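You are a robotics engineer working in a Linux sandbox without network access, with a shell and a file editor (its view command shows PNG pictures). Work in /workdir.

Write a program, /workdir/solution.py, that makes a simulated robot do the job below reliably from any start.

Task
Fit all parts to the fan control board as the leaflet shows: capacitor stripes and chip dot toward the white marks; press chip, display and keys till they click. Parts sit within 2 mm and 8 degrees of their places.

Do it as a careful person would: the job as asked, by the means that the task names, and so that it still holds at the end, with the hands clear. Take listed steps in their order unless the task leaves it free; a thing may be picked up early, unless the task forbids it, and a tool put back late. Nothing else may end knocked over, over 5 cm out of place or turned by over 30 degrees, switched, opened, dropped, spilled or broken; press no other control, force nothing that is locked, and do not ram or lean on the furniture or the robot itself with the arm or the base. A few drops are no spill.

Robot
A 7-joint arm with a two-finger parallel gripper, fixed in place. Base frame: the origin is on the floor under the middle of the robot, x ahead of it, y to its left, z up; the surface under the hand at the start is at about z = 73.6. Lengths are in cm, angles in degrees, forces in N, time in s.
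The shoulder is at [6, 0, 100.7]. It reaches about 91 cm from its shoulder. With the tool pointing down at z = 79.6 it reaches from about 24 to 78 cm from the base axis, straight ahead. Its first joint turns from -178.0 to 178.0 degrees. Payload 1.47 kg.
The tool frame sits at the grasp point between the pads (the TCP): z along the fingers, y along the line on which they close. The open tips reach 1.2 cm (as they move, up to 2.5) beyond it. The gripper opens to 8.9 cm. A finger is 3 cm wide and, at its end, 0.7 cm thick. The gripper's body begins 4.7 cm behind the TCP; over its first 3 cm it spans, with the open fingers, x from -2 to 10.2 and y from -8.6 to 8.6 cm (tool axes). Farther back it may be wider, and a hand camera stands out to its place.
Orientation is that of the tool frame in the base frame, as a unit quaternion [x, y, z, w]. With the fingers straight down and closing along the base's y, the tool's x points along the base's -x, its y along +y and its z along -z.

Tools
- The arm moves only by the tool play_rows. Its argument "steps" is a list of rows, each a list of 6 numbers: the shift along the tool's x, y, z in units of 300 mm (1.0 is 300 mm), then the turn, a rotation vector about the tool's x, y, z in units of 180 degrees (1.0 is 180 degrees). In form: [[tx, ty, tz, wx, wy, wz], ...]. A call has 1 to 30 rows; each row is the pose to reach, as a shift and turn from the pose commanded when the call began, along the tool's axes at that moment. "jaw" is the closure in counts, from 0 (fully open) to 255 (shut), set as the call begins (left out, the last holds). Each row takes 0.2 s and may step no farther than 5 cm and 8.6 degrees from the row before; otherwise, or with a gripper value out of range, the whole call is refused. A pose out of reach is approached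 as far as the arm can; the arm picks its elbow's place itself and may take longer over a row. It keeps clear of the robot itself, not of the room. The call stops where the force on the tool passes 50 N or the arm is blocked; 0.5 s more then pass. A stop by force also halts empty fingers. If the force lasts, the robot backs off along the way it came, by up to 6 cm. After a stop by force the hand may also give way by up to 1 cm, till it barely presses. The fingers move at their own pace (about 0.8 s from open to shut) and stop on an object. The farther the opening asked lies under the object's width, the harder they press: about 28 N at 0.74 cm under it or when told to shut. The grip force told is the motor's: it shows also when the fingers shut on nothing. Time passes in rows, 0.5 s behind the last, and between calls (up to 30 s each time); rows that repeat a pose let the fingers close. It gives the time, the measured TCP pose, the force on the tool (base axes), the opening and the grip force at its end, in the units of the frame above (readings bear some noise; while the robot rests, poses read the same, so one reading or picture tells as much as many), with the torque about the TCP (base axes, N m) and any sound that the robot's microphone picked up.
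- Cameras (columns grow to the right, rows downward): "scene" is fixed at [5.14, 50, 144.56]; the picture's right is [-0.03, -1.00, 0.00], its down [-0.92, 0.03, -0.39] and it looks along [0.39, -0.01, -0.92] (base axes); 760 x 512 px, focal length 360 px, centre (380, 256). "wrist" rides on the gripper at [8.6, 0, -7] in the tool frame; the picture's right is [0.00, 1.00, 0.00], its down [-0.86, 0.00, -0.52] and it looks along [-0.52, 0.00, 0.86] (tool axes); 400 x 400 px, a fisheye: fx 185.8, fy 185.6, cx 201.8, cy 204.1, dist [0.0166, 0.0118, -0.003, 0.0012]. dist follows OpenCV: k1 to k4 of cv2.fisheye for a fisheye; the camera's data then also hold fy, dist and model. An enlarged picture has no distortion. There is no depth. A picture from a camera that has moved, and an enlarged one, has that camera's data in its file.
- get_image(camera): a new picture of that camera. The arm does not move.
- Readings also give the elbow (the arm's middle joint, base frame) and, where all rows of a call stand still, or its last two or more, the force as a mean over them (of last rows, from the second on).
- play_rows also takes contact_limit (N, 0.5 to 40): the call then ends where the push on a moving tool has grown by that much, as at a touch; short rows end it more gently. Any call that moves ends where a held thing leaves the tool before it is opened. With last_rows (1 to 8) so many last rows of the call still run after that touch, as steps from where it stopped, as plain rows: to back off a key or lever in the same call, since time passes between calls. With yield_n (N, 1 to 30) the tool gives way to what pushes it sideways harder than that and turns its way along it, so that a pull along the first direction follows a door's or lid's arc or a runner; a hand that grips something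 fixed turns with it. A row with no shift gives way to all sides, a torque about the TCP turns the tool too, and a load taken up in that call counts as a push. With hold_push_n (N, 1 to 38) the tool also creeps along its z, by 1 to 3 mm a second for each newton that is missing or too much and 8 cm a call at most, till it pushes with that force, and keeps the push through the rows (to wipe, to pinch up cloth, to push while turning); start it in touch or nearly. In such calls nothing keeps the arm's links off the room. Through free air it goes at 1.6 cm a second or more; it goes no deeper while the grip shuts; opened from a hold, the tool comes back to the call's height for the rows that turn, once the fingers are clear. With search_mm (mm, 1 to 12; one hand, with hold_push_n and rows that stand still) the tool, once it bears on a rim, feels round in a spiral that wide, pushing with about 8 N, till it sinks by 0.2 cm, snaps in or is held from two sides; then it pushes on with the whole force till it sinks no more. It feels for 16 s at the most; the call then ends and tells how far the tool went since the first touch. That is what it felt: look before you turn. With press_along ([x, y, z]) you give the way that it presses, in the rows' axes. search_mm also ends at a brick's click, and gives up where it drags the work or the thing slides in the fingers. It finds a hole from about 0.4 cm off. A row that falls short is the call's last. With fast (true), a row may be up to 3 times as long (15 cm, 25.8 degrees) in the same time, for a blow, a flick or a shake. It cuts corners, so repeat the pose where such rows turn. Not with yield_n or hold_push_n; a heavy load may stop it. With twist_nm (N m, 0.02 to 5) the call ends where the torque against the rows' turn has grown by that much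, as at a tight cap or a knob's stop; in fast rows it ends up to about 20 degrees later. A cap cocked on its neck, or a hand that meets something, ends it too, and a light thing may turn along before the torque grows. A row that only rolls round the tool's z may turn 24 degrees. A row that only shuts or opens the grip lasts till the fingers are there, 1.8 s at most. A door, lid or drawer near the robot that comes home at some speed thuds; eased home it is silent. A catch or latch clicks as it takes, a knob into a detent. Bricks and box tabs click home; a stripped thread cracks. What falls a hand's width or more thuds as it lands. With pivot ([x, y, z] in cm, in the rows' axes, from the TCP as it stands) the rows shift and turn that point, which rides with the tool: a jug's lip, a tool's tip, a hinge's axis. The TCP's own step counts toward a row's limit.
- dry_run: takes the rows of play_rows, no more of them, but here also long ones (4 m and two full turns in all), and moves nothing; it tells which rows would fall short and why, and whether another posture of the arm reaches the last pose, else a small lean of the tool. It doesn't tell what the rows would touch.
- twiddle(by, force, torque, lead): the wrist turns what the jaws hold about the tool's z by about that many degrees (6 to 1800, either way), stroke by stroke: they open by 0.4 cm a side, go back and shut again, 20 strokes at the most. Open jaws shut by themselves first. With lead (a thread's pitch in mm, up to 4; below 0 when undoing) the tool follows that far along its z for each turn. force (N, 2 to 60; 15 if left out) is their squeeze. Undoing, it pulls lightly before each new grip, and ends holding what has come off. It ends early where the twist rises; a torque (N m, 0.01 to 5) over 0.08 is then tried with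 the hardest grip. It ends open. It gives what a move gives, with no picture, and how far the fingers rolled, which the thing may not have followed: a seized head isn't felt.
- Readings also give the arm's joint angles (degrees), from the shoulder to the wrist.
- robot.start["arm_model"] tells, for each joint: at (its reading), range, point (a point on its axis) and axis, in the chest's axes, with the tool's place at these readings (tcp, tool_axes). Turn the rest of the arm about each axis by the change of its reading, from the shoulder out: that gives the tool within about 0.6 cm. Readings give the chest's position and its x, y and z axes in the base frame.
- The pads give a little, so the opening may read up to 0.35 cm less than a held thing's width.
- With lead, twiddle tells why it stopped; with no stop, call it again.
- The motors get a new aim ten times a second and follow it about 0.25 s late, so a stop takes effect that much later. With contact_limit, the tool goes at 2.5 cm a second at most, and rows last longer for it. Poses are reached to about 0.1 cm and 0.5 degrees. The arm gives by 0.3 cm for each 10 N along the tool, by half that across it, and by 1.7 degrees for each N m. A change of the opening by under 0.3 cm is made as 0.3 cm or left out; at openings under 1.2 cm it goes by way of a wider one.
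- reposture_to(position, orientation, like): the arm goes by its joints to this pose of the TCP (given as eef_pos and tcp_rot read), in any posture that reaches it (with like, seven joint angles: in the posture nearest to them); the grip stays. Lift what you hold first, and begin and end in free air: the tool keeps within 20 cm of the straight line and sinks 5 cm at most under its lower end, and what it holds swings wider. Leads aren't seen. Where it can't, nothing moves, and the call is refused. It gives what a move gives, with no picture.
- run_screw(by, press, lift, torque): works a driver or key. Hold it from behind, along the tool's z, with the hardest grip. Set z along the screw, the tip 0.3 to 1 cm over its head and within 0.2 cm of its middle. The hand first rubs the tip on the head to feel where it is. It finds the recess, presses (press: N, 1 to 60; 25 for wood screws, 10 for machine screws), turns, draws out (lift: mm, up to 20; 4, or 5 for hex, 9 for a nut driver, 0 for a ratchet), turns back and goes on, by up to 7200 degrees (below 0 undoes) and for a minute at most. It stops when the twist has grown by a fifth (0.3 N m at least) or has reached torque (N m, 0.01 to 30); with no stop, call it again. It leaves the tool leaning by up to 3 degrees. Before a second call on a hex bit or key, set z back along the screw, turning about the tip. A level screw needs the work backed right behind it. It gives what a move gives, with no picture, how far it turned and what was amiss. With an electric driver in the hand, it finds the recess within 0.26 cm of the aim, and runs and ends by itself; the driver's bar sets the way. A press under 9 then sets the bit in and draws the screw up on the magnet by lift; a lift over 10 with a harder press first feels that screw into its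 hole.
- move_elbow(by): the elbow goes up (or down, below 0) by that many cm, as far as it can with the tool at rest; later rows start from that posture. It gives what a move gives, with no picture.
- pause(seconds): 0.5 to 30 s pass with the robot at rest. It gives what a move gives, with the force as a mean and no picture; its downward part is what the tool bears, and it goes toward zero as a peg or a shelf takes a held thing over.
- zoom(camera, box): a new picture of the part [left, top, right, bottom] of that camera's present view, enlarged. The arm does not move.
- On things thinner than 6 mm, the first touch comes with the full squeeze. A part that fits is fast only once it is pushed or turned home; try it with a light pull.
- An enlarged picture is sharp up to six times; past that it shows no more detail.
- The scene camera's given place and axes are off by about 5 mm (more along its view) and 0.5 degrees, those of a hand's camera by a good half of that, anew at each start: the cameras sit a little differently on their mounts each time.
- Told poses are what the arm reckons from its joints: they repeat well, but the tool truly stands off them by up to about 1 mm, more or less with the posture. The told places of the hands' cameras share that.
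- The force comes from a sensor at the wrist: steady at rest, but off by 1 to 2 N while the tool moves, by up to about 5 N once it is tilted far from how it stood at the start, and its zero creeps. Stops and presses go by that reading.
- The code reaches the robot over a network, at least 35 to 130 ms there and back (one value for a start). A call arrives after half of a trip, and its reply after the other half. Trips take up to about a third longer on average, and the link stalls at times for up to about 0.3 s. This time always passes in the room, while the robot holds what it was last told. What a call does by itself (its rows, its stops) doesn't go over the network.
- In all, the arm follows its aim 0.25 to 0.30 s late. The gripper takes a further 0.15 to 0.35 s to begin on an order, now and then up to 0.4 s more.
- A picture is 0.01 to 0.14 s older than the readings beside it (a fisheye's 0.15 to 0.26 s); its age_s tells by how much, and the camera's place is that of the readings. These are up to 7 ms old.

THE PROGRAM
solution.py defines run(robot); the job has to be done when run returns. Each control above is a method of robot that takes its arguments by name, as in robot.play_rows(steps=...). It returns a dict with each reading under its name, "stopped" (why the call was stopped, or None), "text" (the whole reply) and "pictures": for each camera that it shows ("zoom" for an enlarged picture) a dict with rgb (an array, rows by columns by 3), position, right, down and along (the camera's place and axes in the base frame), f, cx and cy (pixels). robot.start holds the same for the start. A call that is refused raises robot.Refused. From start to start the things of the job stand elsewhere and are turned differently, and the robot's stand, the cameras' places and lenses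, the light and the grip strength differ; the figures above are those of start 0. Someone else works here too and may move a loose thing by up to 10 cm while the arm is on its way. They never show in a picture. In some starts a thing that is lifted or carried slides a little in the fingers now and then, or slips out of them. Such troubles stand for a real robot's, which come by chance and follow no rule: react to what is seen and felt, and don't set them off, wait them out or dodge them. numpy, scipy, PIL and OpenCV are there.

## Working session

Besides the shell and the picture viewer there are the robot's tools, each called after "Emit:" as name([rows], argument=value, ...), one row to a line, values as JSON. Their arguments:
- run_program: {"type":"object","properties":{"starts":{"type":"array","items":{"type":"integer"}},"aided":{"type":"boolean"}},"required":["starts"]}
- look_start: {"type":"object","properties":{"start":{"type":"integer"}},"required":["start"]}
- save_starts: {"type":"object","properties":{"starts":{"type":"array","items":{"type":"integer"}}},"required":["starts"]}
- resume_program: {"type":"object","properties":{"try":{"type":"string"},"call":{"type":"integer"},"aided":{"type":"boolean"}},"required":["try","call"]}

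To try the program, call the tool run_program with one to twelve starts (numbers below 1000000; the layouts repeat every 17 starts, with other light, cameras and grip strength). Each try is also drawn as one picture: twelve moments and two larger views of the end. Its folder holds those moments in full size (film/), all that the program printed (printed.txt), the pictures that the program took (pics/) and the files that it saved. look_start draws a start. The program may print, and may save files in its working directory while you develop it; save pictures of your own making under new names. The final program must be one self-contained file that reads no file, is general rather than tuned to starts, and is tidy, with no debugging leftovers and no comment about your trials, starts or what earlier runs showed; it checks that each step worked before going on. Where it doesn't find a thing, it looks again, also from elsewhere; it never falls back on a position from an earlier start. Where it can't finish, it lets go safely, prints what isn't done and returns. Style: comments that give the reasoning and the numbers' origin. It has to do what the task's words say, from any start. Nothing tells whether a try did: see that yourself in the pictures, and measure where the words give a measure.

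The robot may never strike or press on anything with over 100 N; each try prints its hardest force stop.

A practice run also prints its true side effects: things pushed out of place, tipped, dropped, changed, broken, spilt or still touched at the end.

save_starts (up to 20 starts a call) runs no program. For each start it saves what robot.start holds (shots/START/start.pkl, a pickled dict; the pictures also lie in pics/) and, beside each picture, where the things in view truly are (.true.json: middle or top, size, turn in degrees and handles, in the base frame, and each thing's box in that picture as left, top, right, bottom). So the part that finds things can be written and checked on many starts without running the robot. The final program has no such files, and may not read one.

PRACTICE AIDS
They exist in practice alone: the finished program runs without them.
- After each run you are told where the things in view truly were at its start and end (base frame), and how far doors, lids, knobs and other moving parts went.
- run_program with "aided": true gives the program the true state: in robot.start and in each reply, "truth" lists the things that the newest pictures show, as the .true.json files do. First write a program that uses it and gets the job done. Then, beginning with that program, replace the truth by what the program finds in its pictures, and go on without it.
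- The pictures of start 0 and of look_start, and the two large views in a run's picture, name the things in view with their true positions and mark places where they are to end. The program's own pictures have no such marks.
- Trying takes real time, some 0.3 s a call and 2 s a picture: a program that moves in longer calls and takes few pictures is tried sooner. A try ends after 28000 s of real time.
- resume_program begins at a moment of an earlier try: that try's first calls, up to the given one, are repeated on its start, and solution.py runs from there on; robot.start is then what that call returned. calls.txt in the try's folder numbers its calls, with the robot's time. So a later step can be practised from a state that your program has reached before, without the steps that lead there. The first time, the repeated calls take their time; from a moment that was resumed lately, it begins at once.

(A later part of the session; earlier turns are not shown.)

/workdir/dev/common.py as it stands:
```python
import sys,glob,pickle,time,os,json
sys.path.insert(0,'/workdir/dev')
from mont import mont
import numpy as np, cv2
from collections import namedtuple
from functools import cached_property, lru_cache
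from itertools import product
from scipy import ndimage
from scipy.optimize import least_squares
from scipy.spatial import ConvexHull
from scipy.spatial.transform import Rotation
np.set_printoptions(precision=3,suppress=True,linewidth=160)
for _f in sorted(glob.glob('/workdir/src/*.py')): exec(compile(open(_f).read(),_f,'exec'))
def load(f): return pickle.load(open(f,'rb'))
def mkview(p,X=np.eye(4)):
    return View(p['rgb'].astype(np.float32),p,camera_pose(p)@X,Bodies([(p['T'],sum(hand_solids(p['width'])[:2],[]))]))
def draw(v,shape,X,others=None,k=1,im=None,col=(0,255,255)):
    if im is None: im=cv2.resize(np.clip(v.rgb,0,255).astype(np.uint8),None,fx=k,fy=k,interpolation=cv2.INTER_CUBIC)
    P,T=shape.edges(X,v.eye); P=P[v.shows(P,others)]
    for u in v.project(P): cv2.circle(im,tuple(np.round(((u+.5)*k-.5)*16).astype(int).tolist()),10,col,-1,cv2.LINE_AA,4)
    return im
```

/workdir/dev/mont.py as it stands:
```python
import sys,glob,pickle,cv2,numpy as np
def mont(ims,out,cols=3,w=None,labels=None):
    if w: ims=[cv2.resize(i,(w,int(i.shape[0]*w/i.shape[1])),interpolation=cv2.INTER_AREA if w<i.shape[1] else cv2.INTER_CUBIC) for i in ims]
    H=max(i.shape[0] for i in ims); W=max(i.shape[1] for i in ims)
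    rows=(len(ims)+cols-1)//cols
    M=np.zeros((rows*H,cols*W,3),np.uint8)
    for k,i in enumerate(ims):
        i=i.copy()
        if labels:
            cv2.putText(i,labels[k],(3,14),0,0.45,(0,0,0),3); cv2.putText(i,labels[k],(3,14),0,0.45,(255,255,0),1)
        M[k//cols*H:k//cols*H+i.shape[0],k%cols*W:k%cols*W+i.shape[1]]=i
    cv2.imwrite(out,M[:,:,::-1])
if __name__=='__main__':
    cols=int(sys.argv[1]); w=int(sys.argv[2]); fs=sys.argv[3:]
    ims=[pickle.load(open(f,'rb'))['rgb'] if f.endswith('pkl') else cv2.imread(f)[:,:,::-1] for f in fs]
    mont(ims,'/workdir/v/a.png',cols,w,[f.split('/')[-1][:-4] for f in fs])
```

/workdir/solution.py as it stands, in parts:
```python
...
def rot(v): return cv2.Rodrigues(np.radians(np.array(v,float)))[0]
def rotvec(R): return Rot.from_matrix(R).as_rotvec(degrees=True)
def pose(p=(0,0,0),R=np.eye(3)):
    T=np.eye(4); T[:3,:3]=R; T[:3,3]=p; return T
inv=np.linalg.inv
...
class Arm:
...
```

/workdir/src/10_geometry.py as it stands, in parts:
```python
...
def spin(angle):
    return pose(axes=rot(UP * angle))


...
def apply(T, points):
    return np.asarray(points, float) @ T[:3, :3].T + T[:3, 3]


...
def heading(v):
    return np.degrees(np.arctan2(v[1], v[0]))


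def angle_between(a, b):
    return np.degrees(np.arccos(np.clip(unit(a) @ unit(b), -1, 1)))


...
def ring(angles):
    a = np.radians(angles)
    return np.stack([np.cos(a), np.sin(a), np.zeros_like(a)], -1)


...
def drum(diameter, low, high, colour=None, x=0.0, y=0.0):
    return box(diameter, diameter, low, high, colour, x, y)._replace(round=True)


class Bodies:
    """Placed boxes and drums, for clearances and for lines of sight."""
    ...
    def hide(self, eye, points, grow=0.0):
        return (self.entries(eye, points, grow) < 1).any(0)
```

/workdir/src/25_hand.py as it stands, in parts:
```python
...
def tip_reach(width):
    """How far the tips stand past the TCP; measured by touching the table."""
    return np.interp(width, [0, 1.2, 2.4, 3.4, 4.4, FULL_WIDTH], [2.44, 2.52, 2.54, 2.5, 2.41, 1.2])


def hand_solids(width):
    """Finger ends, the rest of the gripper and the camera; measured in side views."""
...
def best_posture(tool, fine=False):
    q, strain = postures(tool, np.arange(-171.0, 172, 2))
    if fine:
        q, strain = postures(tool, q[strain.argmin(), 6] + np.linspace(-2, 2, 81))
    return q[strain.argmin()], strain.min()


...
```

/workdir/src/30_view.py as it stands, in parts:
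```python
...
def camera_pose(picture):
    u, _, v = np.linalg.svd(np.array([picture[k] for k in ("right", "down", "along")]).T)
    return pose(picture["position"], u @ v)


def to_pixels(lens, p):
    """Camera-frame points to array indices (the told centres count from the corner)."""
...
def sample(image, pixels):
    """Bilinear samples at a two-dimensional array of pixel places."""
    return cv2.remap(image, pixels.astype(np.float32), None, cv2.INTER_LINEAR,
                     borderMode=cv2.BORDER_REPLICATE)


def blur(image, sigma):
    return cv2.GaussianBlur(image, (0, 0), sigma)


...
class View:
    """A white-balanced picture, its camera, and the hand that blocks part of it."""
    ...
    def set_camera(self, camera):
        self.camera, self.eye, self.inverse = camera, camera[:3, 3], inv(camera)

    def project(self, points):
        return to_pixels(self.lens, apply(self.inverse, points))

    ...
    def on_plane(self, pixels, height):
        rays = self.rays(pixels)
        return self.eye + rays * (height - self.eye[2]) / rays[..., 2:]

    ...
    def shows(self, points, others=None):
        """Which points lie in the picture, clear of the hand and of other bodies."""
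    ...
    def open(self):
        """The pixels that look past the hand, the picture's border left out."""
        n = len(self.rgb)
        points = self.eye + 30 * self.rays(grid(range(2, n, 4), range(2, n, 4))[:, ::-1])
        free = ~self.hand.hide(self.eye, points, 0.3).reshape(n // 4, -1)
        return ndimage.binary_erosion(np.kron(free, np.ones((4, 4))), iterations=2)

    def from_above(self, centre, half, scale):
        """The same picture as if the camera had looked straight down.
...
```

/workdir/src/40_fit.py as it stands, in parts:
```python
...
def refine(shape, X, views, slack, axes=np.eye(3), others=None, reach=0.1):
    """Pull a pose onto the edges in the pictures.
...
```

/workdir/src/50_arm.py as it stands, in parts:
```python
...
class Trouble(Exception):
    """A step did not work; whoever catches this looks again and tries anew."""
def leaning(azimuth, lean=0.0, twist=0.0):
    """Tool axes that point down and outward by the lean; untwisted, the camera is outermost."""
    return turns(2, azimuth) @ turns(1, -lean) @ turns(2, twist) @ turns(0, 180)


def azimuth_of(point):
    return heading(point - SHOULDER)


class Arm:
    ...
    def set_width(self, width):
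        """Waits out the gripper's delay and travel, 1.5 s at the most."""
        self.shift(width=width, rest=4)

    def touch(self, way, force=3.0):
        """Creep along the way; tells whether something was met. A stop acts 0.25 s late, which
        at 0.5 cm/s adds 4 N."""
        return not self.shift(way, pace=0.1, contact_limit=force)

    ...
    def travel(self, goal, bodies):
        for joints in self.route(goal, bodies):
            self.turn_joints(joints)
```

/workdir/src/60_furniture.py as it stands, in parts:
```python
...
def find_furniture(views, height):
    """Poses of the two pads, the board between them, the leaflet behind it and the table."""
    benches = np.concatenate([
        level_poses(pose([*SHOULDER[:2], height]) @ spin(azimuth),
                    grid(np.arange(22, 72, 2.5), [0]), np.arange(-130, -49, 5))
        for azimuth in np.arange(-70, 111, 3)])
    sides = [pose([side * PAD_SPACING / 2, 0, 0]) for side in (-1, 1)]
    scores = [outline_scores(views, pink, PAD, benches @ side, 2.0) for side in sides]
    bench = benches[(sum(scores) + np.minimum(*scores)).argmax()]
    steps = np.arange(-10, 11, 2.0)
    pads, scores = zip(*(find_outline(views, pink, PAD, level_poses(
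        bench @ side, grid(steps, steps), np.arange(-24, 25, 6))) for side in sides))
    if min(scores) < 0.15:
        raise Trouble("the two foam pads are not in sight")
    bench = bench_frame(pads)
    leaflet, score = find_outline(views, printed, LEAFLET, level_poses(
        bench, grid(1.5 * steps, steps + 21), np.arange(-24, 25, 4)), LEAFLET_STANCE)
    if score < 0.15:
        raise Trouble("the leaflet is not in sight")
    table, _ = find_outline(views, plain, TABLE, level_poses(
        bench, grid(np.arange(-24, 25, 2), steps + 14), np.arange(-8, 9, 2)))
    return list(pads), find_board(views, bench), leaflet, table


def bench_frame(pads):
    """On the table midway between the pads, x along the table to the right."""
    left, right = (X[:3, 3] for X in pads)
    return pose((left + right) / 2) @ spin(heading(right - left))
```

View /workdir/v/a.png

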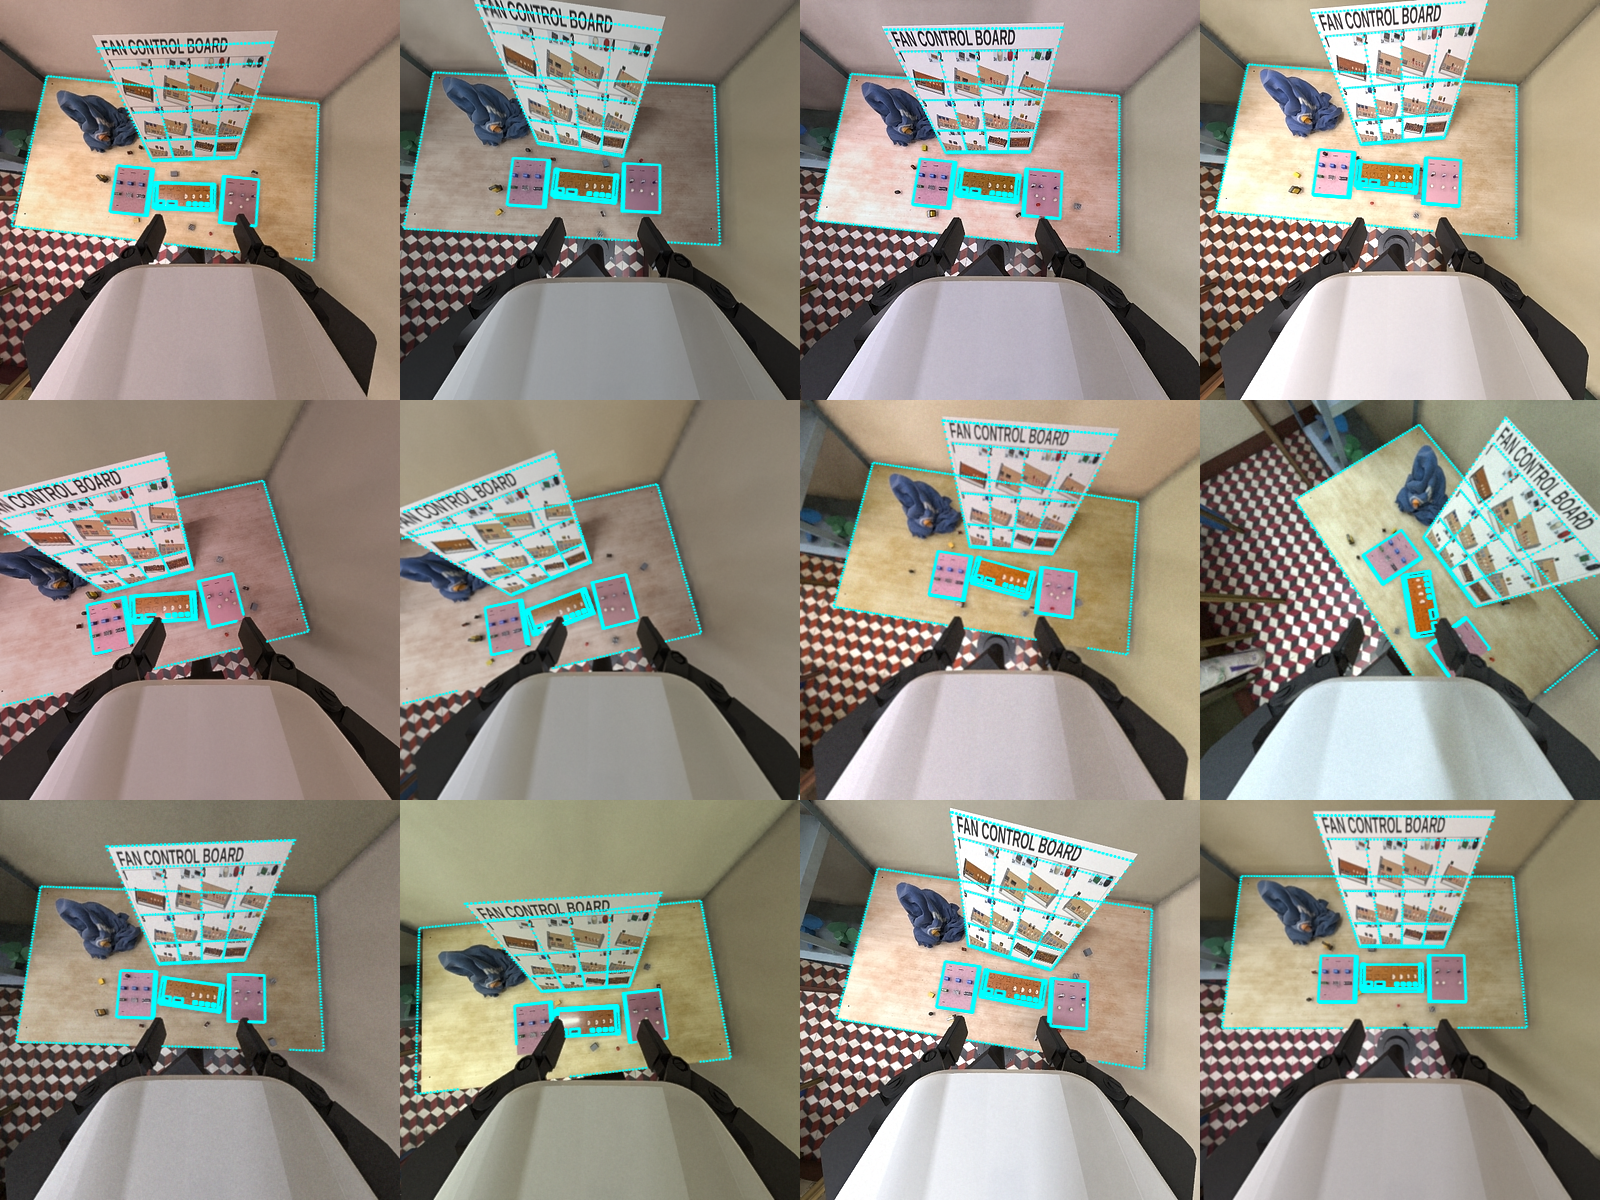

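```bash
cd /workdir && sed -i 's/    if score < 0.15:/    if score < 0.06:/; s/if min(scores) < 0.15:/if min(scores) < 0.12:/' src/60_furniture.py && cat > src/55_eyes.py <<'E'


class Eyes:
    """The wrist camera, with its mounting error and colour cast taken out once known."""

    SHARPEST = 33  # half the side of the box that is enlarged six times

    def __init__(self, arm):
        self.arm = arm
        self.lens = arm.robot.get_image(camera="wrist")["pictures"]["wrist"]
        self.error, self.gains = pose(), np.ones(3, np.float32)

    def zoom(self, corners):
        corners = np.clip(np.round(corners), 0, 400).astype(int).tolist()
        picture = self.arm.robot.zoom(camera="wrist", box=corners)["pictures"]["zoom"]
        ends, gripper, _ = hand_solids(self.arm.width)
        return View(picture["rgb"] * self.gains, picture, camera_pose(picture) @ self.error,
                    Bodies([(self.arm.tool, ends + gripper)]))

    def frames(self, tool, point):
        """Whether the camera has the point well inside its picture, above the finger tips."""
        u, v = to_pixels(self.lens, apply(inv(tool @ MOUNT), point)) - 200
        return v < 0 and np.hypot(u, v) < 155

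    def look(self, point, half):
        """An enlarged view that reaches at least half (cm) to each side of a point."""
        p = apply(inv(self.arm.tool @ MOUNT @ self.error), point)
        reach = max(self.SHARPEST, self.lens["f"] * np.arctan(half / norm(p)))
        centre = np.clip(to_pixels(self.lens, p), 10, 390)
        return self.zoom(np.r_[centre - reach, centre + reach])

    def vantage(self, eye, point, bodies, twists=(0, 45, -45, 90, -90, 140, -140)):
        """A free tool pose that puts the camera at the eye with the point in view, or None."""
        for twist, lean in product(twists, (0, 15, 30, 45)):
            axes = leaning(azimuth_of(point), lean, twist)
            tool = pose(eye - axes @ MOUNT[:3, 3], axes)
            if self.frames(tool, point):
                joints, strain = best_posture(tool)
                if strain < 1.5 and self.arm.gap(bodies, joints) > 2.0:
                    return tool
        return None
E
cat > src/62_board.py <<'E'


# ---------------------------------------------------------------------------
# The board's holes: the finest marks there are, for the board's pose and the camera's
# ---------------------------------------------------------------------------

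def find_holes(view, centre, half):
    """Places, on the level of the centre, of dark dots (0.24 cm) in bright rings (0.38 cm)."""
    scale, n = 40, 11
    flat = view.from_above(centre, half, scale)
    radius = np.hypot(*np.mgrid[-n:n + 1, -n:n + 1]) / scale
    pattern = blur(np.select([radius < 0.12, radius < 0.19], [0, 1], 0.45).astype(np.float32), 1.2)
    match = cv2.matchTemplate(flat.rgb[..., 1].copy(), pattern, cv2.TM_CCOEFF_NORMED)
    match = np.pad(match, n)
    peaks = (match == ndimage.maximum_filter(match, 9)) & (match > 0.7)
    found = []
    for i, j in np.argwhere(peaks & ndimage.minimum_filter(flat.valid, n)):
        cuts = (match[i, j - 1:j + 2], match[i - 1:i + 2, j])
        found.append(np.add([j, i], [(c - a) / (2 * (2 * b - a - c) + 1e-6) for a, b, c in cuts]))
    return flat.on_plane(np.reshape(found, (-1, 2)), centre[2])


def match_holes(board, found, within=0.15):
    """Which of the found holes lie on one of the board's, and on which."""
    gaps = norm(found[:, None] - apply(board, HOLES), axis=2)
    near = gaps.min(1) < within
    return near, gaps.argmin(1)[near]


def align_holes(board, found, reach, yaws=(0,)):
    """The board's pose, shifted within reach and turned by one of the yaws, that explains
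    most of the holes found; and how many it explains."""
    best = (0.0, board)
    for yaw in yaws:
        shifts = (found[:, None] - apply(board @ spin(yaw), HOLES)).reshape(-1, 3)
        shifts = shifts[norm(shifts, axis=1) < reach]
        for votes in np.exp(-(norm(shifts[:, None] - shifts, axis=2) / 0.15) ** 2):
            shift = votes @ shifts / votes.sum()
            score = votes.sum() - 0.5 * norm(shift) / reach
            if score > best[0]:
                best = score, pose(shift) @ board @ spin(yaw)
    return best[1], match_holes(best[1], found)[0].sum()


def adjust_camera(sightings, board):
    """The camera's mounting error and the board's pose that explain holes seen from all sides.

    The board's height has to be known: from above, it looks the same as the camera's.
    """
    def unpack(x):
        return pose(x[:3], rot(x[3:6])), board @ pose([*x[6:8], 0], rot(x[8:]))

    def misses(x):
        error, B = unpack(x)
        return np.concatenate([(to_pixels(view.lens, apply(inv(view.camera @ error) @ B, holes))
                                - pixels).ravel() for view, pixels, holes in sightings]
                              + [2 * x[:6], 100 * x[8:10]])

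    x = least_squares(misses, np.zeros(11), loss="soft_l1").x
    x[8:10] = 0
    return unpack(x)
E
cat > src/70_world.py <<'E'


# ---------------------------------------------------------------------------
# What is known of the table
# ---------------------------------------------------------------------------

class Thing:
    """A part at a known pose, or a patch on the table not yet looked at closely."""

    def __init__(self, X, shape=None, cells=None, tone=None, strength=0.0):
        """A patch has cells (points over its plan), a tone and a strength of contrast."""
        self.pose, self.shape = X, shape
        self.cells, self.tone, self.strength = cells, tone, strength
        self.roll_known = True

    @property
    def centre(self):
        return apply(self.pose, self.shape.middle if self.shape else 0.8 * UP)

    @property
    def radius(self):
        if self.shape:
            return self.shape.radius
        return norm((self.cells - self.centre)[:, :2], axis=1).max() + 0.2

    @property
    def hull(self):
        return self.shape.hull if self.shape else [drum(2 * self.radius, 0, 3.0)]


class World:
    COLUMN = drum(20, -45, 8)  # the robot's own, around its shoulder

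    def __init__(self, pads, board, leaflet, table):
        self.pads, self.board, self.leaflet, self.table = pads, board, leaflet, table
        self.clutter = []  # drums on the table over whatever else lies there
        self.things = []   # loose parts and patches
        self.fitted = []   # shapes, with their poses in the board's frame

    def set_height(self, height):
        for X, above in ((self.table, 0), (self.pads[0], 0), (self.pads[1], 0),
                         (self.board, BOARD_HEIGHT), (self.leaflet, LEAFLET_STANCE[2, 3])):
            X[2, 3] = height + above

    def grounds(self):
        """What parts may lie on."""
        return [(self.table, TABLE.hull), (self.board, BOARD.hull), *((X, PAD.hull) for X in self.pads)]

    def furniture(self):
        return (self.grounds() + [(self.leaflet, LEAFLET.hull), (self.table, WALLS + self.clutter),
                                  (pose(SHOULDER), [self.COLUMN])]
                + [(self.board @ X, shape.hull) for shape, X in self.fitted])

    def bodies(self, but=None):
        return Bodies(self.furniture() + [(t.pose, t.hull) for t in self.things if t is not but])

    def screens(self, but=None):
        """The bodies that are known well enough to say what they hide."""
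        return Bodies(self.furniture() + [(t.pose, t.hull) for t in self.things
                                          if t.shape and t is not but])

    def floor(self, points):
        """Heights of the ground under the points."""
        points = np.reshape(points, (-1, 3))
        heights = np.full(len(points), self.table[2, 3])
        for X, solids in self.grounds()[1:]:
            top = solids[0]
            over = (np.abs(apply(inv(X), points)[:, :2]) < top.half[:2]).all(1)
            heights[over] = X[2, 3] + top.centre[2] + top.half[2]
        return heights
E
cat > src/80_lookout.py <<'E'


# ---------------------------------------------------------------------------
# Looking around
# ---------------------------------------------------------------------------

TABLE_HEIGHT = 73.6  # as the robot's description gives it; good to about 1 cm
BARE_SPOT = (1.3, 3.6, 0)  # the transformer's place, the last on the board to be filled


class Lookout:
    """Moves the camera about and keeps the world up to date."""

    def __init__(self, arm, eyes):
        self.arm, self.eyes = arm, eyes
        self.world = None

    def go(self, tool):
        self.arm.travel(tool, self.world.bodies())

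    def station(self, eye, point, **choices):
        """Takes the camera to the eye; tells whether it could."""
        tool = self.eyes.vantage(eye, point, self.world.bodies(), **choices)
        if tool is not None:
            self.go(tool)
        return tool is not None

    def wide_views(self, azimuths):
        """From 34 cm over the table and close to the robot, the hand is clear of everything."""
        views = []
        here = azimuth_of(self.arm.tool[:3, 3])
        for azimuth in sorted(azimuths, reverse=bool(here > np.mean(azimuths))):
            place = [*(SHOULDER + 38 * ring(azimuth))[:2], TABLE_HEIGHT + 34]
            self.arm.travel(pose(place, leaning(azimuth, 33)),
                            self.world.bodies() if self.world else Bodies([]))
            views.append(self.eyes.zoom([50, 0, 350, 300]))
        return views

    def find_furniture(self):
        views = self.wide_views([-15, 30, 75])
        try:
            self.world = World(*find_furniture(views, TABLE_HEIGHT))
        except Trouble:
            views += self.wide_views([-45, 10, 50, 100])
            self.world = World(*find_furniture(views, TABLE_HEIGHT))
        self.world.set_height(self.world.board[2, 3] - BOARD_HEIGHT)

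    def sight_holes(self):
        """Aligns the board to the holes that two views show; gives these sightings."""
        world = self.world
        centres = apply(world.board, [[-6, 0, 0], [6, 0, 0]])
        views = [self.eyes.look(centre, 6.0) for centre in centres]
        found = [find_holes(view, centre, 8.0) for view, centre in zip(views, centres)]
        yaws = np.add.outer([0, 180], np.arange(-3, 3.1, 0.5)).ravel()
        board, count = align_holes(world.board, np.vstack(found), 2.0, yaws)
        if count < 4:
            return []
        world.board = board
        matches = [match_holes(board, holes, 0.24) for holes in found]
        return [(view, view.project(holes[near]), HOLES[which])
                for view, holes, (near, which) in zip(views, found, matches)]

    def feel_height(self):
        """Sets all heights by touching the bare board with the shut fingers."""
        arm, spot = self.arm, apply(self.world.board, BARE_SPOT)
        self.go(pose(spot + UP * (tip_reach(0) + 3), leaning(azimuth_of(spot))))
        arm.set_width(0)
        arm.shift(-1.8 * UP)
        if not arm.touch(-2.7 * UP):
            raise Trouble("the board is not where it was seen")
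        self.world.set_height(arm.tip[2] - BOARD_HEIGHT)
        arm.shift(4 * UP)
        arm.set_width(FULL_WIDTH)

    def calibrate(self):
        """Finds the board exactly, the camera's mounting error and its colour cast."""
        world, sightings = self.world, []
        for x in (0, -6, 6):
            if self.station(apply(world.board, [x, 0, 22]), world.board[:3, 3]) and self.sight_holes():
                break
        else:
            raise Trouble("the board's holes are not in sight")
        self.feel_height()
        # Turning the hand parts the camera's offset from the board's; two heights give its tilt.
        for twist, x, height in ((-150, 3, 18), (-75, -4, 27), (0, 4, 18), (75, 4, 27), (150, -3, 18)):
            if self.station(apply(world.board, [x, 0, height]), world.board[:3, 3], twists=[twist]):
                sightings += self.sight_holes()
        if len(sightings) < 6:
            raise Trouble("too few views of the board's holes")
        self.eyes.error, world.board = adjust_camera(sightings, world.board)
        whites = []
        for view, _, _ in sightings:
            view.set_camera(view.camera @ self.eyes.error)
            marks = apply(world.board, WHITE_MARKS)
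            whites.append(sample(view.rgb, view.project(marks)[None])[0][view.shows(marks)])
        whites = np.vstack(whites)
        # The darkest marks are those least likely to be burnt out.
        white = np.median(whites[whites.sum(1) <= np.percentile(whites.sum(1), 30)], 0)
        self.eyes.gains = (white.mean() / white).astype(np.float32)

    def scan(self, y):
        """Views of the table at about 10 pixels per cm, from a row of stations over it."""
        bench, views = bench_frame(self.world.pads), []
        for x in np.arange(-40, 41, 20) * (1 if apply(inv(bench), self.arm.tip)[0] < 0 else -1):
            for back in (0, 8, 16):
                if self.station(apply(bench, [x, y - back, 38]), apply(bench, [x, y + 8, 0])):
                    views += [self.eyes.look(apply(bench, [x + dx, y + dy, 0]), 13)
                              for dx, dy in product((-12, 12), (-13, 14))]
                    break
        return views

    def close_views(self, thing, others=(), count=3, turned=0):
        """Views of a thing from above and from two sides, and of other things on the way."""
        point, screens, bodies = thing.centre, self.world.screens(thing), self.world.bodies()
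        probes = point + ring(np.arange(0, 360, 60)) * 0.6 * thing.radius
        ways = [UP] + [UP * np.cos(np.radians(tilt)) + side * np.sin(np.radians(tilt))
                       for tilt in (20, 30, 42)
                       for side in ring(azimuth_of(point) + turned + np.arange(0, 360, 30))]
        hidden = [screens.hide(point + 21 * way, probes, -0.1).mean() for way in ways]
        views, used = {t: [] for t in (thing, *others)}, []

        def merit(k):
            apart = min([angle_between(ways[k], way) for way in used], default=0)
            spread = sum(angle_between(ways[k], way) for way in used)
            return apart + 0.3 * spread - 0.3 * angle_between(ways[k], UP) - 80 * hidden[k]

        for _ in range(count):
            for k, distance in product(sorted(range(len(ways)), key=merit, reverse=True), (21, 27)):
                tool = self.eyes.vantage(point + distance * ways[k], point, bodies)
                if tool is not None:
                    self.go(tool)
                    used.append(ways[k])
                    for t in views:
                        if self.eyes.frames(tool, t.centre):
                            views[t].append(self.eyes.look(t.centre, t.radius + 1.3))
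                    break
        return views
E
cat > build.py <<'E'
#!/usr/bin/env python3
"""build.py [dev files...]: concatenates src into solution.py, then any dev files."""
import glob,sys
text=''.join(open(f).read() for f in sorted(glob.glob('/workdir/src/*.py')))
for f in sys.argv[1:]: text+='\n\n'+open('/workdir/dev/'+f+'.py').read()
open('/workdir/solution.py','w').write(text)
compile(text,'solution.py','exec'); print(len(text.splitlines()),'lines')
E
cat > src/00_head.py <<'E'
"""Fits all twenty parts to the fan control board, in the leaflet's order."""

from collections import namedtuple
from functools import cached_property, lru_cache
from heapq import heappop, heappush
from itertools import product

import cv2
import numpy as np
from scipy import ndimage
from scipy.optimize import least_squares
from scipy.spatial import ConvexHull
from scipy.spatial.transform import Rotation
E
cat > dev/hook.py <<'E'
# ---- dev hook
import builtins, pickle, time, traceback, sys
np.set_printoptions(precision=2,suppress=True,linewidth=200)
_t0=time.time(); _S=dict(clock=0,n=0,calls=0,truth={},tag='')
def log(*a):
    with open('log.txt','a') as f: builtins.print(f"[{_S['calls']} {_S['clock']:.0f}s/{time.time()-_t0:.0f} v{_S['n']}]",*[round(float(x),2) if isinstance(x,(float,np.floating)) else x for x in a],file=f)
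def print(*a): log('PRINT',*a); builtins.print(*a)
class Spy:
    def __init__(s,r): s._r=r; s.start=r.start; s.Refused=r.Refused
    def __getattr__(s,k):
        f=getattr(s._r,k)
        def g(**kw):
            _S['calls']+=1
            try: r=f(**kw)
            except s.Refused as e: log('REFUSED',k,e); raise
            _S['clock']=r.get('clock',_S['clock'])
            if r.get('truth'): _S['truth']=r['truth']
            if k=='reposture_to' and np.abs(np.array(r['joint angles'])-kw['like']).max()>6: log('POSTURE',np.array(kw['like']),r['joint angles'])
            if r.get('heard') or (r.get('stopped') and 'as much as was asked' not in r['stopped']): log('   ',k,'heard',r.get('heard'),'stopped',r.get('stopped'))
            return r
        return g
_zoom=Eyes.zoom
def _z(self,c):
    v=_zoom(self,c); p={k:x for k,x in v.lens.items() if k!='rgb'}; fr=sys._getframe(1)
    while fr.f_code.co_name in('look','<listcomp>','<genexpr>'): fr=fr.f_back
    p.update(png=cv2.imencode('.png',v.lens['rgb'])[1].tobytes(),T=self.arm.tool,width=self.arm.width,q=self.arm.joints,error=self.error,gains=self.gains,truth=_S['truth'],tag=_S['tag'])
    pickle.dump(p,open(f"{_S['n']:03d}_{fr.f_code.co_name}.pkl",'wb')); v.n=_S['n']; _S['n']+=1; return v
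Eyes.zoom=_z
def dump_world(w,name,**more):
    pickle.dump(dict(pads=w.pads,board=w.board,leaflet=w.leaflet,table=w.table,clutter=[tuple(s) for s in w.clutter],fitted=[(s.name,X) for s,X in w.fitted],things=[dict(t.__dict__,shape=t.shape and t.shape.name) for t in w.things],**more),open(name+'.pk','wb'))
_adj=adjust_camera
def adjust_camera(s,b):
    e,B=_adj(s,b)
    log('camera',e[:3,3],rotvec(e),'board',B[:3,3],heading(B[:3,0]),'holes',[len(x[1]) for x in s],'miss',np.array([np.median(norm(to_pixels(v.lens,apply(inv(v.camera@e)@B,h))-p,axis=1))/v.scale(B[:3,3]) for v,p,h in s if len(p)]))
    return e,B
E
cat > dev/t9.py <<'E'
def run(robot):
    robot=Spy(robot)
    try:
        arm=Arm(robot); eyes=Eyes(arm); L=Lookout(arm,eyes)
        L.find_furniture(); w=L.world; log('board',w.board[:3,3])
        L.calibrate(); log('gains',eyes.gains)
        T={}
        z0=Eyes.zoom
        def z(self,c):
            v=z0(self,c)
            for t in _S['truth']: T[t['name'],tuple(np.round(t['centre']))]=t
            return v
        Eyes.zoom=z
        views=L.scan(0); Eyes.zoom=z0
        sl=[1,1,.01,.01,.01,3]
        w.pads=[refine(PAD,X,views,sl,reach=.4) for X in w.pads]; w.leaflet=refine(LEAFLET,w.leaflet,views,sl,reach=.6)
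        dump_world(w,'world',truth=list(T.values())); log('scanned',[t['name'] for t in T.values()])
    except Exception: log(traceback.format_exc())
E
cat >> dev/common.py <<'E'
def lv(f):
    p=load(f); p['rgb']=cv2.imdecode(np.frombuffer(p['png'],np.uint8),1)
    v=View(p['rgb']*p['gains'],p,camera_pose(p)@p['error'],Bodies([(p['T'],sum(hand_solids(p['width'])[:2],[]))])); v.n=int(os.path.basename(f)[:3]); v.tool=p['T']; return v
def vn(d,n): return lv(glob.glob(f'{d}/{n:03d}_*.pkl')[0])
BY={s.name:s for s in PARTS}
def lw(f):
    d=load(f); w=World(d['pads'],d['board'],d['leaflet'],d['table']); w.clutter=[Solid(*s) for s in d['clutter']]; w.fitted=[(BY[s],X) for s,X in d['fitted']]
    for t in d['things']:
        T=Thing(t['pose']); T.__dict__.update(t); T.shape=BY.get(t['shape']); w.things.append(T)
    w.d=d; return w
def u8(a): return np.clip(a,0,255).astype(np.uint8)
E
python3 - <<'E'
s=open('/workdir/dev/mont.py').read()
s=s.replace("ims=[pickle.load(open(f,'rb'))['rgb'] if","def rgb(p): return p['rgb'] if 'rgb' in p else cv2.imdecode(np.frombuffer(p['png'],np.uint8),1)\n    ims=[rgb(pickle.load(open(f,'rb'))) if")
open('/workdir/dev/mont.py','w').write(s)
E
python3 build.py hook t9; df -h /workdir | tail -1; du -sh runs
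```

```text
1326 lines
/dev/vda        252G  2.1G   80G   3% /
630M	runs
```

Emit:
run_program(starts=[0,4,7,9], aided=true)

```text
start 0: the program ran to its end; ended at 22 s after 14 calls; force stops 0; side effects: none; picture: runs/013_start0/film.png
truly, at the start (base frame, cm): fan control board middle [32.2, 42.2, 75.6], turned -42.0 degrees; round buzzer middle [31.4, 75.0, 74.3], turned 57.0 degrees; terminal strip middle [9.1, 63.4, 75.5], turned -47.0 degrees; blue relay middle [13.1, 67.2, 75.5], turned -47.0 degrees; blue relay middle [16.7, 63.3, 75.5], turned -47.0 degrees; blue relay middle [20.3, 59.4, 75.5], turned -47.0 degrees; small purple capacitor middle [52.7, 25.2, 75.8], turned 133.0 degrees; small purple capacitor middle [56.3, 21.3, 75.8], turned -47.0 degrees; tall brown capacitor middle [65.1, 29.2, 74.4], turned -155.0 degrees; tall brown capacitor middle [49.0, 29.0, 76.1], turned 133.0 degrees; yellow filter capacitor middle [7.1, 48.4, 74.2], turned 148.0 degrees; copper choke middle [25.2, 76.8, 74.3], turned -120.0 degrees; finned board cooler middle [25.1, 28.9, 74.4], turned 30.0 degrees; grey motor capacitor middle [35.4, 54.3, 74.3], turned 142.0 degrees; small transformer middle [7.9, 74.4, 75.3], turned -84.0 degrees; long chip middle [16.4, 55.7, 75.1], turned -47.0 degrees
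truly, at the end (base frame, cm): fan control board middle [29.6, 37.7, 75.6], turned -42.0 degrees; round buzzer middle [31.4, 75.0, 74.3], turned 57.0 degrees; terminal strip middle [9.1, 63.4, 75.5], turned -47.0 degrees; blue relay middle [13.1, 67.2, 75.5], turned -47.0 degrees; blue relay middle [16.7, 63.3, 75.5], turned -47.0 degrees; blue relay middle [20.3, 59.4, 75.5], turned -47.0 degrees; small purple capacitor middle [52.7, 25.2, 75.8], turned 133.0 degrees; small purple capacitor middle [56.3, 21.3, 75.8], turned -47.0 degrees; tall brown capacitor middle [65.1, 29.2, 74.4], turned -155.0 degrees; tall brown capacitor middle [49.0, 29.0, 76.1], turned 133.0 degrees; yellow filter capacitor middle [7.1, 48.4, 74.2], turned 148.0 degrees; copper choke middle [25.2, 76.8, 74.3], turned -120.0 degrees; finned board cooler middle [25.1, 28.9, 74.4], turned 30.0 degrees; grey motor capacitor middle [35.4, 54.3, 74.3], turned 142.0 degrees; small transformer middle [7.9, 74.4, 75.3], turned -84.0 degrees; long chip middle [16.4, 55.7, 75.1], turned -47.0 degrees

start 4: the program ran to its end; ended at 53 s after 56 calls; force stops 0; side effects: none; picture: runs/013_start4/film.png
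truly, at the start (base frame, cm): fan control board middle [43.6, 29.4, 76.1], turned 60.0 degrees; round buzzer middle [34.7, 65.7, 74.8], turned -73.0 degrees; terminal strip middle [45.8, 61.2, 76.0], turned -95.0 degrees; blue relay middle [51.2, 60.7, 76.0], turned -95.0 degrees; blue relay middle [50.8, 55.4, 76.0], turned -95.0 degrees; blue relay middle [50.3, 50.2, 76.0], turned -95.0 degrees; small purple capacitor middle [46.2, 3.2, 76.3], turned 85.0 degrees; small purple capacitor middle [45.8, -2.0, 76.3], turned -95.0 degrees; tall brown capacitor middle [73.8, 4.0, 74.9], turned -124.0 degrees; tall brown capacitor middle [46.7, 8.5, 76.6], turned 85.0 degrees; yellow filter capacitor middle [56.7, 64.9, 75.3], turned -169.0 degrees; copper choke middle [53.1, 68.9, 74.9], turned -125.0 degrees; finned board cooler middle [27.0, 27.0, 74.9], turned 121.0 degrees; grey motor capacitor middle [47.6, -13.2, 74.8], turned -171.0 degrees; small transformer middle [37.3, 74.8, 75.8], turned 70.0 degrees; long chip middle [44.9, 50.6, 75.6], turned -95.0 degrees
truly, at the end (base frame, cm): fan control board middle [43.6, 29.4, 76.1], turned 60.0 degrees; round buzzer middle [34.7, 65.7, 74.8], turned -73.0 degrees; terminal strip middle [45.8, 61.2, 76.0], turned -95.0 degrees; blue relay middle [51.2, 60.7, 76.0], turned -95.0 degrees; blue relay middle [50.8, 55.4, 76.0], turned -95.0 degrees; blue relay middle [50.3, 50.2, 76.0], turned -95.0 degrees; small purple capacitor middle [46.2, 3.2, 76.3], turned 85.0 degrees; small purple capacitor middle [45.8, -2.0, 76.3], turned -95.0 degrees; tall brown capacitor middle [73.8, 4.0, 74.9], turned -124.0 degrees; tall brown capacitor middle [46.7, 8.5, 76.6], turned 85.0 degrees; yellow filter capacitor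 middle [56.7, 64.9, 75.3], turned -169.0 degrees; copper choke middle [53.1, 68.9, 74.9], turned -125.0 degrees; finned board cooler middle [27.0, 27.0, 74.9], turned 121.0 degrees; grey motor capacitor middle [47.6, -13.2, 74.8], turned -171.0 degrees; small transformer middle [37.3, 74.8, 75.8], turned 70.0 degrees; long chip middle [44.9, 50.6, 75.6], turned -95.0 degrees

start 7: the program ran to its end; ended at 51 s after 56 calls; force stops 0; side effects: none; picture: runs/013_start7/film.png
truly, at the start (base frame, cm): fan control board middle [44.5, 37.4, 76.7], turned -50.0 degrees; round buzzer middle [7.7, 52.7, 75.4], turned -126.0 degrees; terminal strip middle [19.9, 56.6, 76.6], turned -48.0 degrees; blue relay middle [24.0, 60.2, 76.6], turned -48.0 degrees; blue relay middle [27.5, 56.2, 76.6], turned -48.0 degrees; blue relay middle [31.0, 52.3, 76.6], turned -48.0 degrees; small purple capacitor middle [62.3, 17.0, 76.8], turned 132.0 degrees; small purple capacitor middle [65.8, 13.1, 76.8], turned -48.0 degrees; tall brown capacitor middle [38.5, 13.5, 75.5], turned 110.0 degrees; tall brown capacitor middle [58.8, 21.0, 77.1], turned 132.0 degrees; yellow filter capacitor middle [12.9, 59.6, 75.2], turned 111.0 degrees; copper choke middle [38.7, 67.5, 75.4], turned -142.0 degrees; finned board cooler middle [71.4, 23.0, 75.5], turned 130.0 degrees; grey motor capacitor middle [83.6, 27.9, 75.4], turned -107.0 degrees; small transformer middle [14.6, 44.5, 76.3], turned -22.0 degrees; long chip middle [27.0, 48.7, 76.1], turned -48.0 degrees
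truly, at the end (base frame, cm): fan control board middle [44.5, 37.4, 76.7], turned -50.0 degrees; round buzzer middle [7.7, 52.7, 75.4], turned -126.0 degrees; terminal strip middle [19.9, 56.6, 76.6], turned -48.0 degrees; blue relay middle [24.0, 60.2, 76.6], turned -48.0 degrees; blue relay middle [27.5, 56.2, 76.6], turned -48.0 degrees; blue relay middle [31.0, 52.3, 76.6], turned -48.0 degrees; small purple capacitor middle [62.3, 17.0, 76.8], turned 132.0 degrees; small purple capacitor middle [65.8, 13.1, 76.8], turned -48.0 degrees; tall brown capacitor middle [38.5, 13.5, 75.5], turned 110.0 degrees; tall brown capacitor middle [58.8, 21.0, 77.1], turned 132.0 degrees; yellow filter capacitor middle [12.9, 59.6, 75.2], turned 111.0 degrees; copper choke middle [38.7, 67.5, 75.4], turned -142.0 degrees; finned board cooler middle [71.4, 23.0, 75.5], turned 130.0 degrees; grey motor capacitor middle [83.6, 27.9, 75.4], turned -107.0 degrees; small transformer middle [14.6, 44.5, 76.3], turned -22.0 degrees; long chip middle [27.0, 48.7, 76.1], turned -48.0 degrees

start 9: the program ran to its end; ended at 55 s after 56 calls; force stops 0; side effects: none; picture: runs/013_start9/film.png
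truly, at the start (base frame, cm): fan control board middle [40.6, 5.9, 75.1], turned -9.0 degrees; round buzzer middle [34.8, 48.3, 73.8], turned -86.0 degrees; terminal strip middle [40.9, 35.4, 75.0], turned -89.0 degrees; blue relay middle [46.3, 35.5, 75.0], turned -89.0 degrees; blue relay middle [46.4, 30.2, 75.0], turned -89.0 degrees; blue relay middle [46.5, 24.9, 75.0], turned -89.0 degrees; small purple capacitor middle [47.4, -22.2, 75.2], turned 91.0 degrees; small purple capacitor middle [47.5, -27.5, 75.2], turned -89.0 degrees; tall brown capacitor middle [31.1, -37.5, 73.9], turned 45.0 degrees; tall brown capacitor middle [47.3, -16.9, 75.5], turned 91.0 degrees; yellow filter capacitor middle [44.9, 46.4, 73.6], turned -61.0 degrees; copper choke middle [36.9, 39.9, 73.8], turned -14.0 degrees; finned board cooler middle [40.8, -36.7, 73.9], turned -150.0 degrees; grey motor capacitor middle [59.1, -19.1, 73.8], turned -47.0 degrees; small transformer middle [57.0, 44.8, 74.7], turned -145.0 degrees; long chip middle [41.1, 24.8, 74.5], turned -89.0 degrees
truly, at the end (base frame, cm): fan control board middle [40.6, 5.9, 75.1], turned -9.0 degrees; round buzzer middle [34.8, 48.3, 73.8], turned -86.0 degrees; terminal strip middle [40.9, 35.4, 75.0], turned -89.0 degrees; blue relay middle [46.3, 35.5, 75.0], turned -89.0 degrees; blue relay middle [46.4, 30.2, 75.0], turned -89.0 degrees; blue relay middle [46.5, 24.9, 75.0], turned -89.0 degrees; tall brown capacitor middle [31.1, -37.5, 73.9], turned 45.0 degrees; tall brown capacitor middle [47.3, -16.9, 75.5], turned 91.0 degrees; yellow filter capacitor middle [44.9, 46.4, 73.6], turned -61.0 degrees; copper choke middle [36.9, 39.9, 73.8], turned -14.0 degrees; finned board cooler middle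 [40.8, -36.7, 73.9], turned -150.0 degrees; grey motor capacitor middle [59.1, -19.1, 73.8], turned -47.0 degrees; small transformer middle [57.0, 44.8, 74.7], turned -145.0 degrees; long chip middle [41.1, 24.8, 74.5], turned -89.0 degrees; two-digit display middle [41.0, 30.1, 74.7], turned -89.0 degrees; relay foam pad middle [43.7, 30.2, 73.8], turned -89.0 degrees
```

```bash
cd /workdir && for n in 0 4 7 9; do cut -c1-330 runs/013_start$n/log.txt; done; cut -c1-200 runs/013_start0/calls.txt; python3 dev/mont.py 5 330 runs/013_start0/00*.pkl runs/013_start4/00[3-7]*.pkl runs/013_start7/00[5-9]*.pkl
```

```text
[7 6s/10 v3] board [32.44 42.49 76.03]
[14 22s/28 v5] Traceback (most recent call last):
  File "solution.py", line 1314, in run
    L.calibrate(); log('gains',eyes.gains)
    ~~~~~~~~~~~^^
  File "solution.py", line 1215, in calibrate
    self.feel_height()
    ~~~~~~~~~~~~~~~~^^
  File "solution.py", line 1202, in feel_height
    raise Trouble("the board is not where it was seen")
<run_path>.Trouble: the board is not where it was seen

[7 8s/11 v3] board [43.41 29.08 77.66]
[20 31s/36 v7] POSTURE [ 47.53  -8.94  -0.11 125.72  -0.02  63.23  84.35] [40.7, -9.1, 6.4, 125.7, 1.1, 63.3, 83.4]
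[31 39s/47 v15] camera [-0.05 -0.03  0.16] [ 0.32  0.35 -0.55] board [43.63 29.38 77.32] 59.99 holes [12, 8, 20, 7, 19, 4, 18, 11, 18, 9] miss [0.02 0.01 0.02 0.03 0.01 0.01 0.01 0.03 0.07 0.03]
[31 39s/47 v15] gains [1.03 0.98 0.99]
[56 53s/67 v35] scanned ['fan control board', 'round buzzer', 'terminal strip', 'blue relay', 'blue relay', 'blue relay', 'small purple capacitor', 'small purple capacitor', 'tall brown capacitor', 'tall brown capacitor', 'yellow filter capacitor', 'copper choke', 'finned board cooler', 'grey motor capacitor', 'small transformer
[7 7s/10 v3] board [45.04 36.95 77.88]
[31 39s/47 v15] camera [-0.14  0.15 -0.19] [ 0.14 -0.42 -0.27] board [44.48 37.37 77.96] -50.23 holes [19, 9, 19, 10, 16, 13, 17, 9, 20, 8] miss [0.04 0.04 0.01 0.04 0.02 0.04 0.04 0.03 0.04 0.01]
[31 39s/47 v15] gains [0.99 1.   1.01]
[37 46s/55 v19] POSTURE [ 64.07  -2.92   0.46 105.41   0.02  77.51   3.3 ] [72.1, -3.0, -7.2, 105.4, -0.5, 77.4, 3.8]
[56 50s/66 v35] scanned ['fan control board', 'round buzzer', 'terminal strip', 'blue relay', 'blue relay', 'blue relay', 'small purple capacitor', 'small purple capacitor', 'tall brown capacitor', 'tall brown capacitor', 'yellow filter capacitor', 'copper choke', 'finned board cooler', 'grey motor capacitor', 'small transformer
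[7 8s/10 v3] board [40.36  5.71 76.48]
[31 40s/48 v15] camera [-0.27 -0.33  0.03] [-0.03  0.27  0.12] board [40.63  6.   76.34] -9.03 holes [15, 7, 19, 9, 18, 8, 18, 13, 16, 11] miss [0.04 0.05 0.04 0.03 0.01 0.09 0.02 0.02 0.06 0.03]
[31 40s/48 v15] gains [0.96 1.06 0.99]
[56 54s/69 v35] scanned ['fan control board', 'round buzzer', 'terminal strip', 'blue relay', 'blue relay', 'blue relay', 'small purple capacitor', 'small purple capacitor', 'tall brown capacitor', 'tall brown capacitor', 'yellow filter capacitor', 'copper choke', 'finned board cooler', 'grey motor capacitor', 'small transformer
1 0.1 s get_image
2 2.8 s reposture_to
3 2.8 s zoom
4 4.5 s reposture_to
5 4.6 s zoom
6 6.2 s reposture_to
7 6.3 s zoom
8 9.8 s reposture_to
9 9.8 s zoom
10 9.9 s zoom
11 11.4 s reposture_to
12 14.0 s play_rows
13 15.2 s play_rows
14 21.8 s play_rows
```

View /workdir/v/a.png

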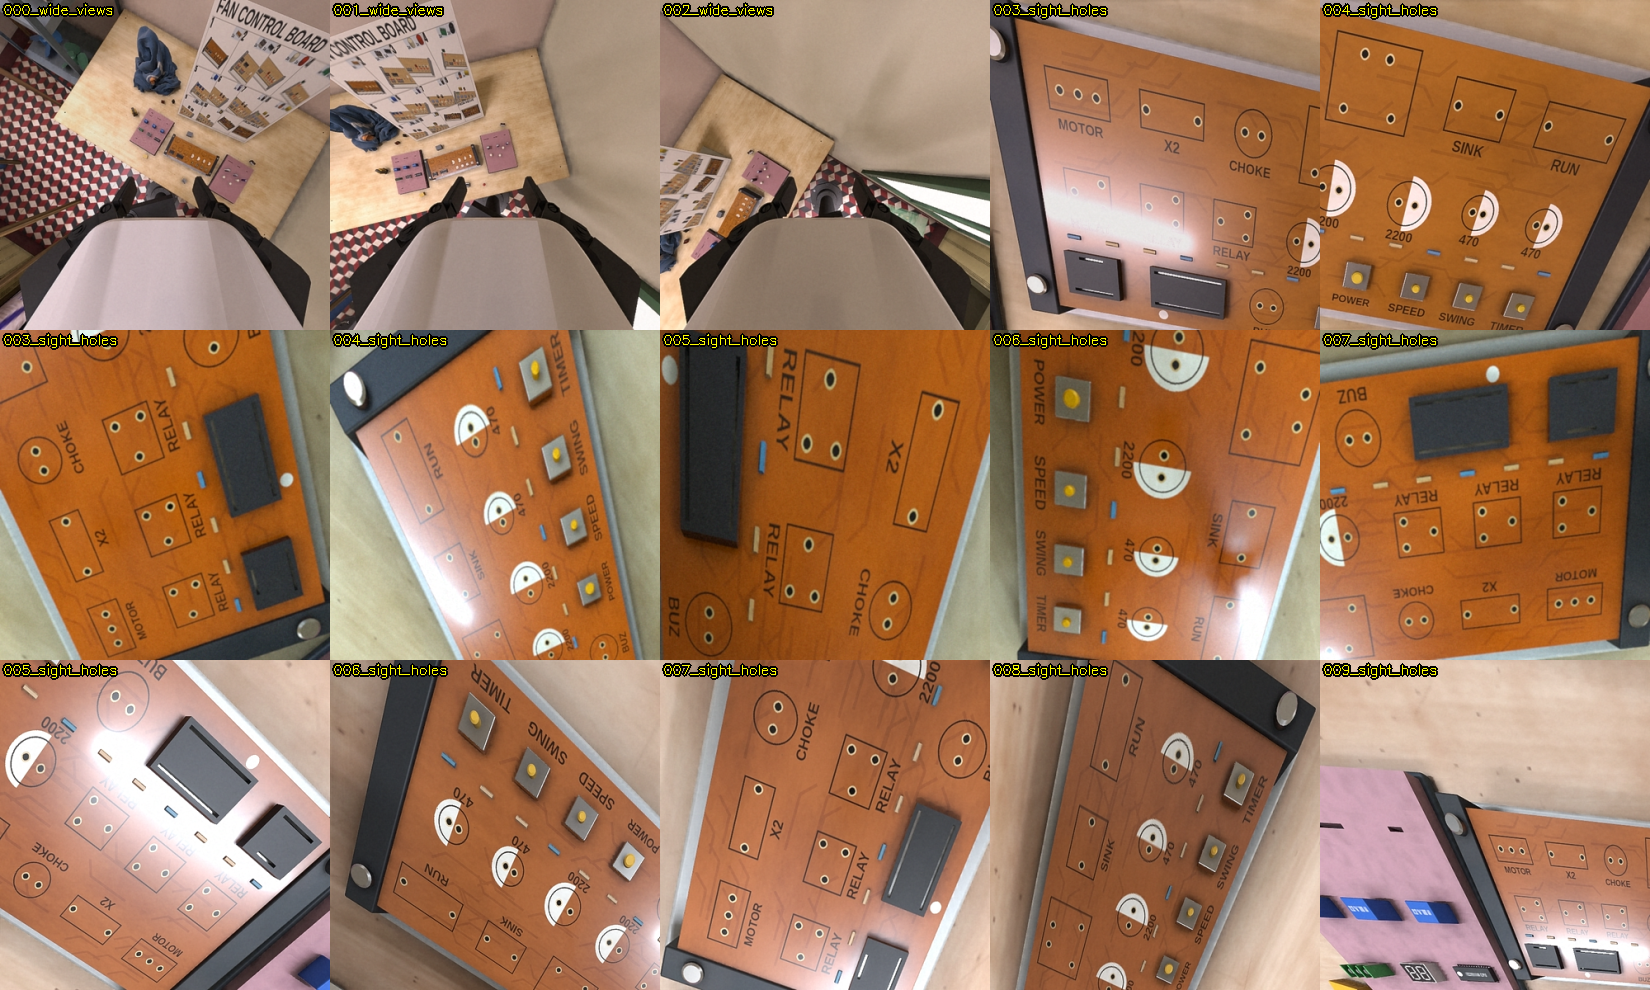

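```bash
cd /workdir && ls runs/013_start0/film; python3 - <<'E'
import sys; sys.path.insert(0,'/workdir/dev')
from mont import *
fs=sorted(glob.glob('/workdir/runs/013_start0/film/*.png'))[4:]
ims=[cv2.imread(f)[:,:,::-1] for f in fs]; h,w=ims[0].shape[:2]
mont([i[h//5:h*4//5,w*3//10:w*9//10] for i in ims],'/workdir/v/a.png',4,380,[f.split('/')[-1] for f in fs])
E
```

```text
00_0s.png
01_0s.png
02_6s.png
03_6s.png
04_6s.png
05_11s.png
06_11s.png
07_22s.png
08_22s.png
09_22s.png
10_22s.png
11_22s.png
```

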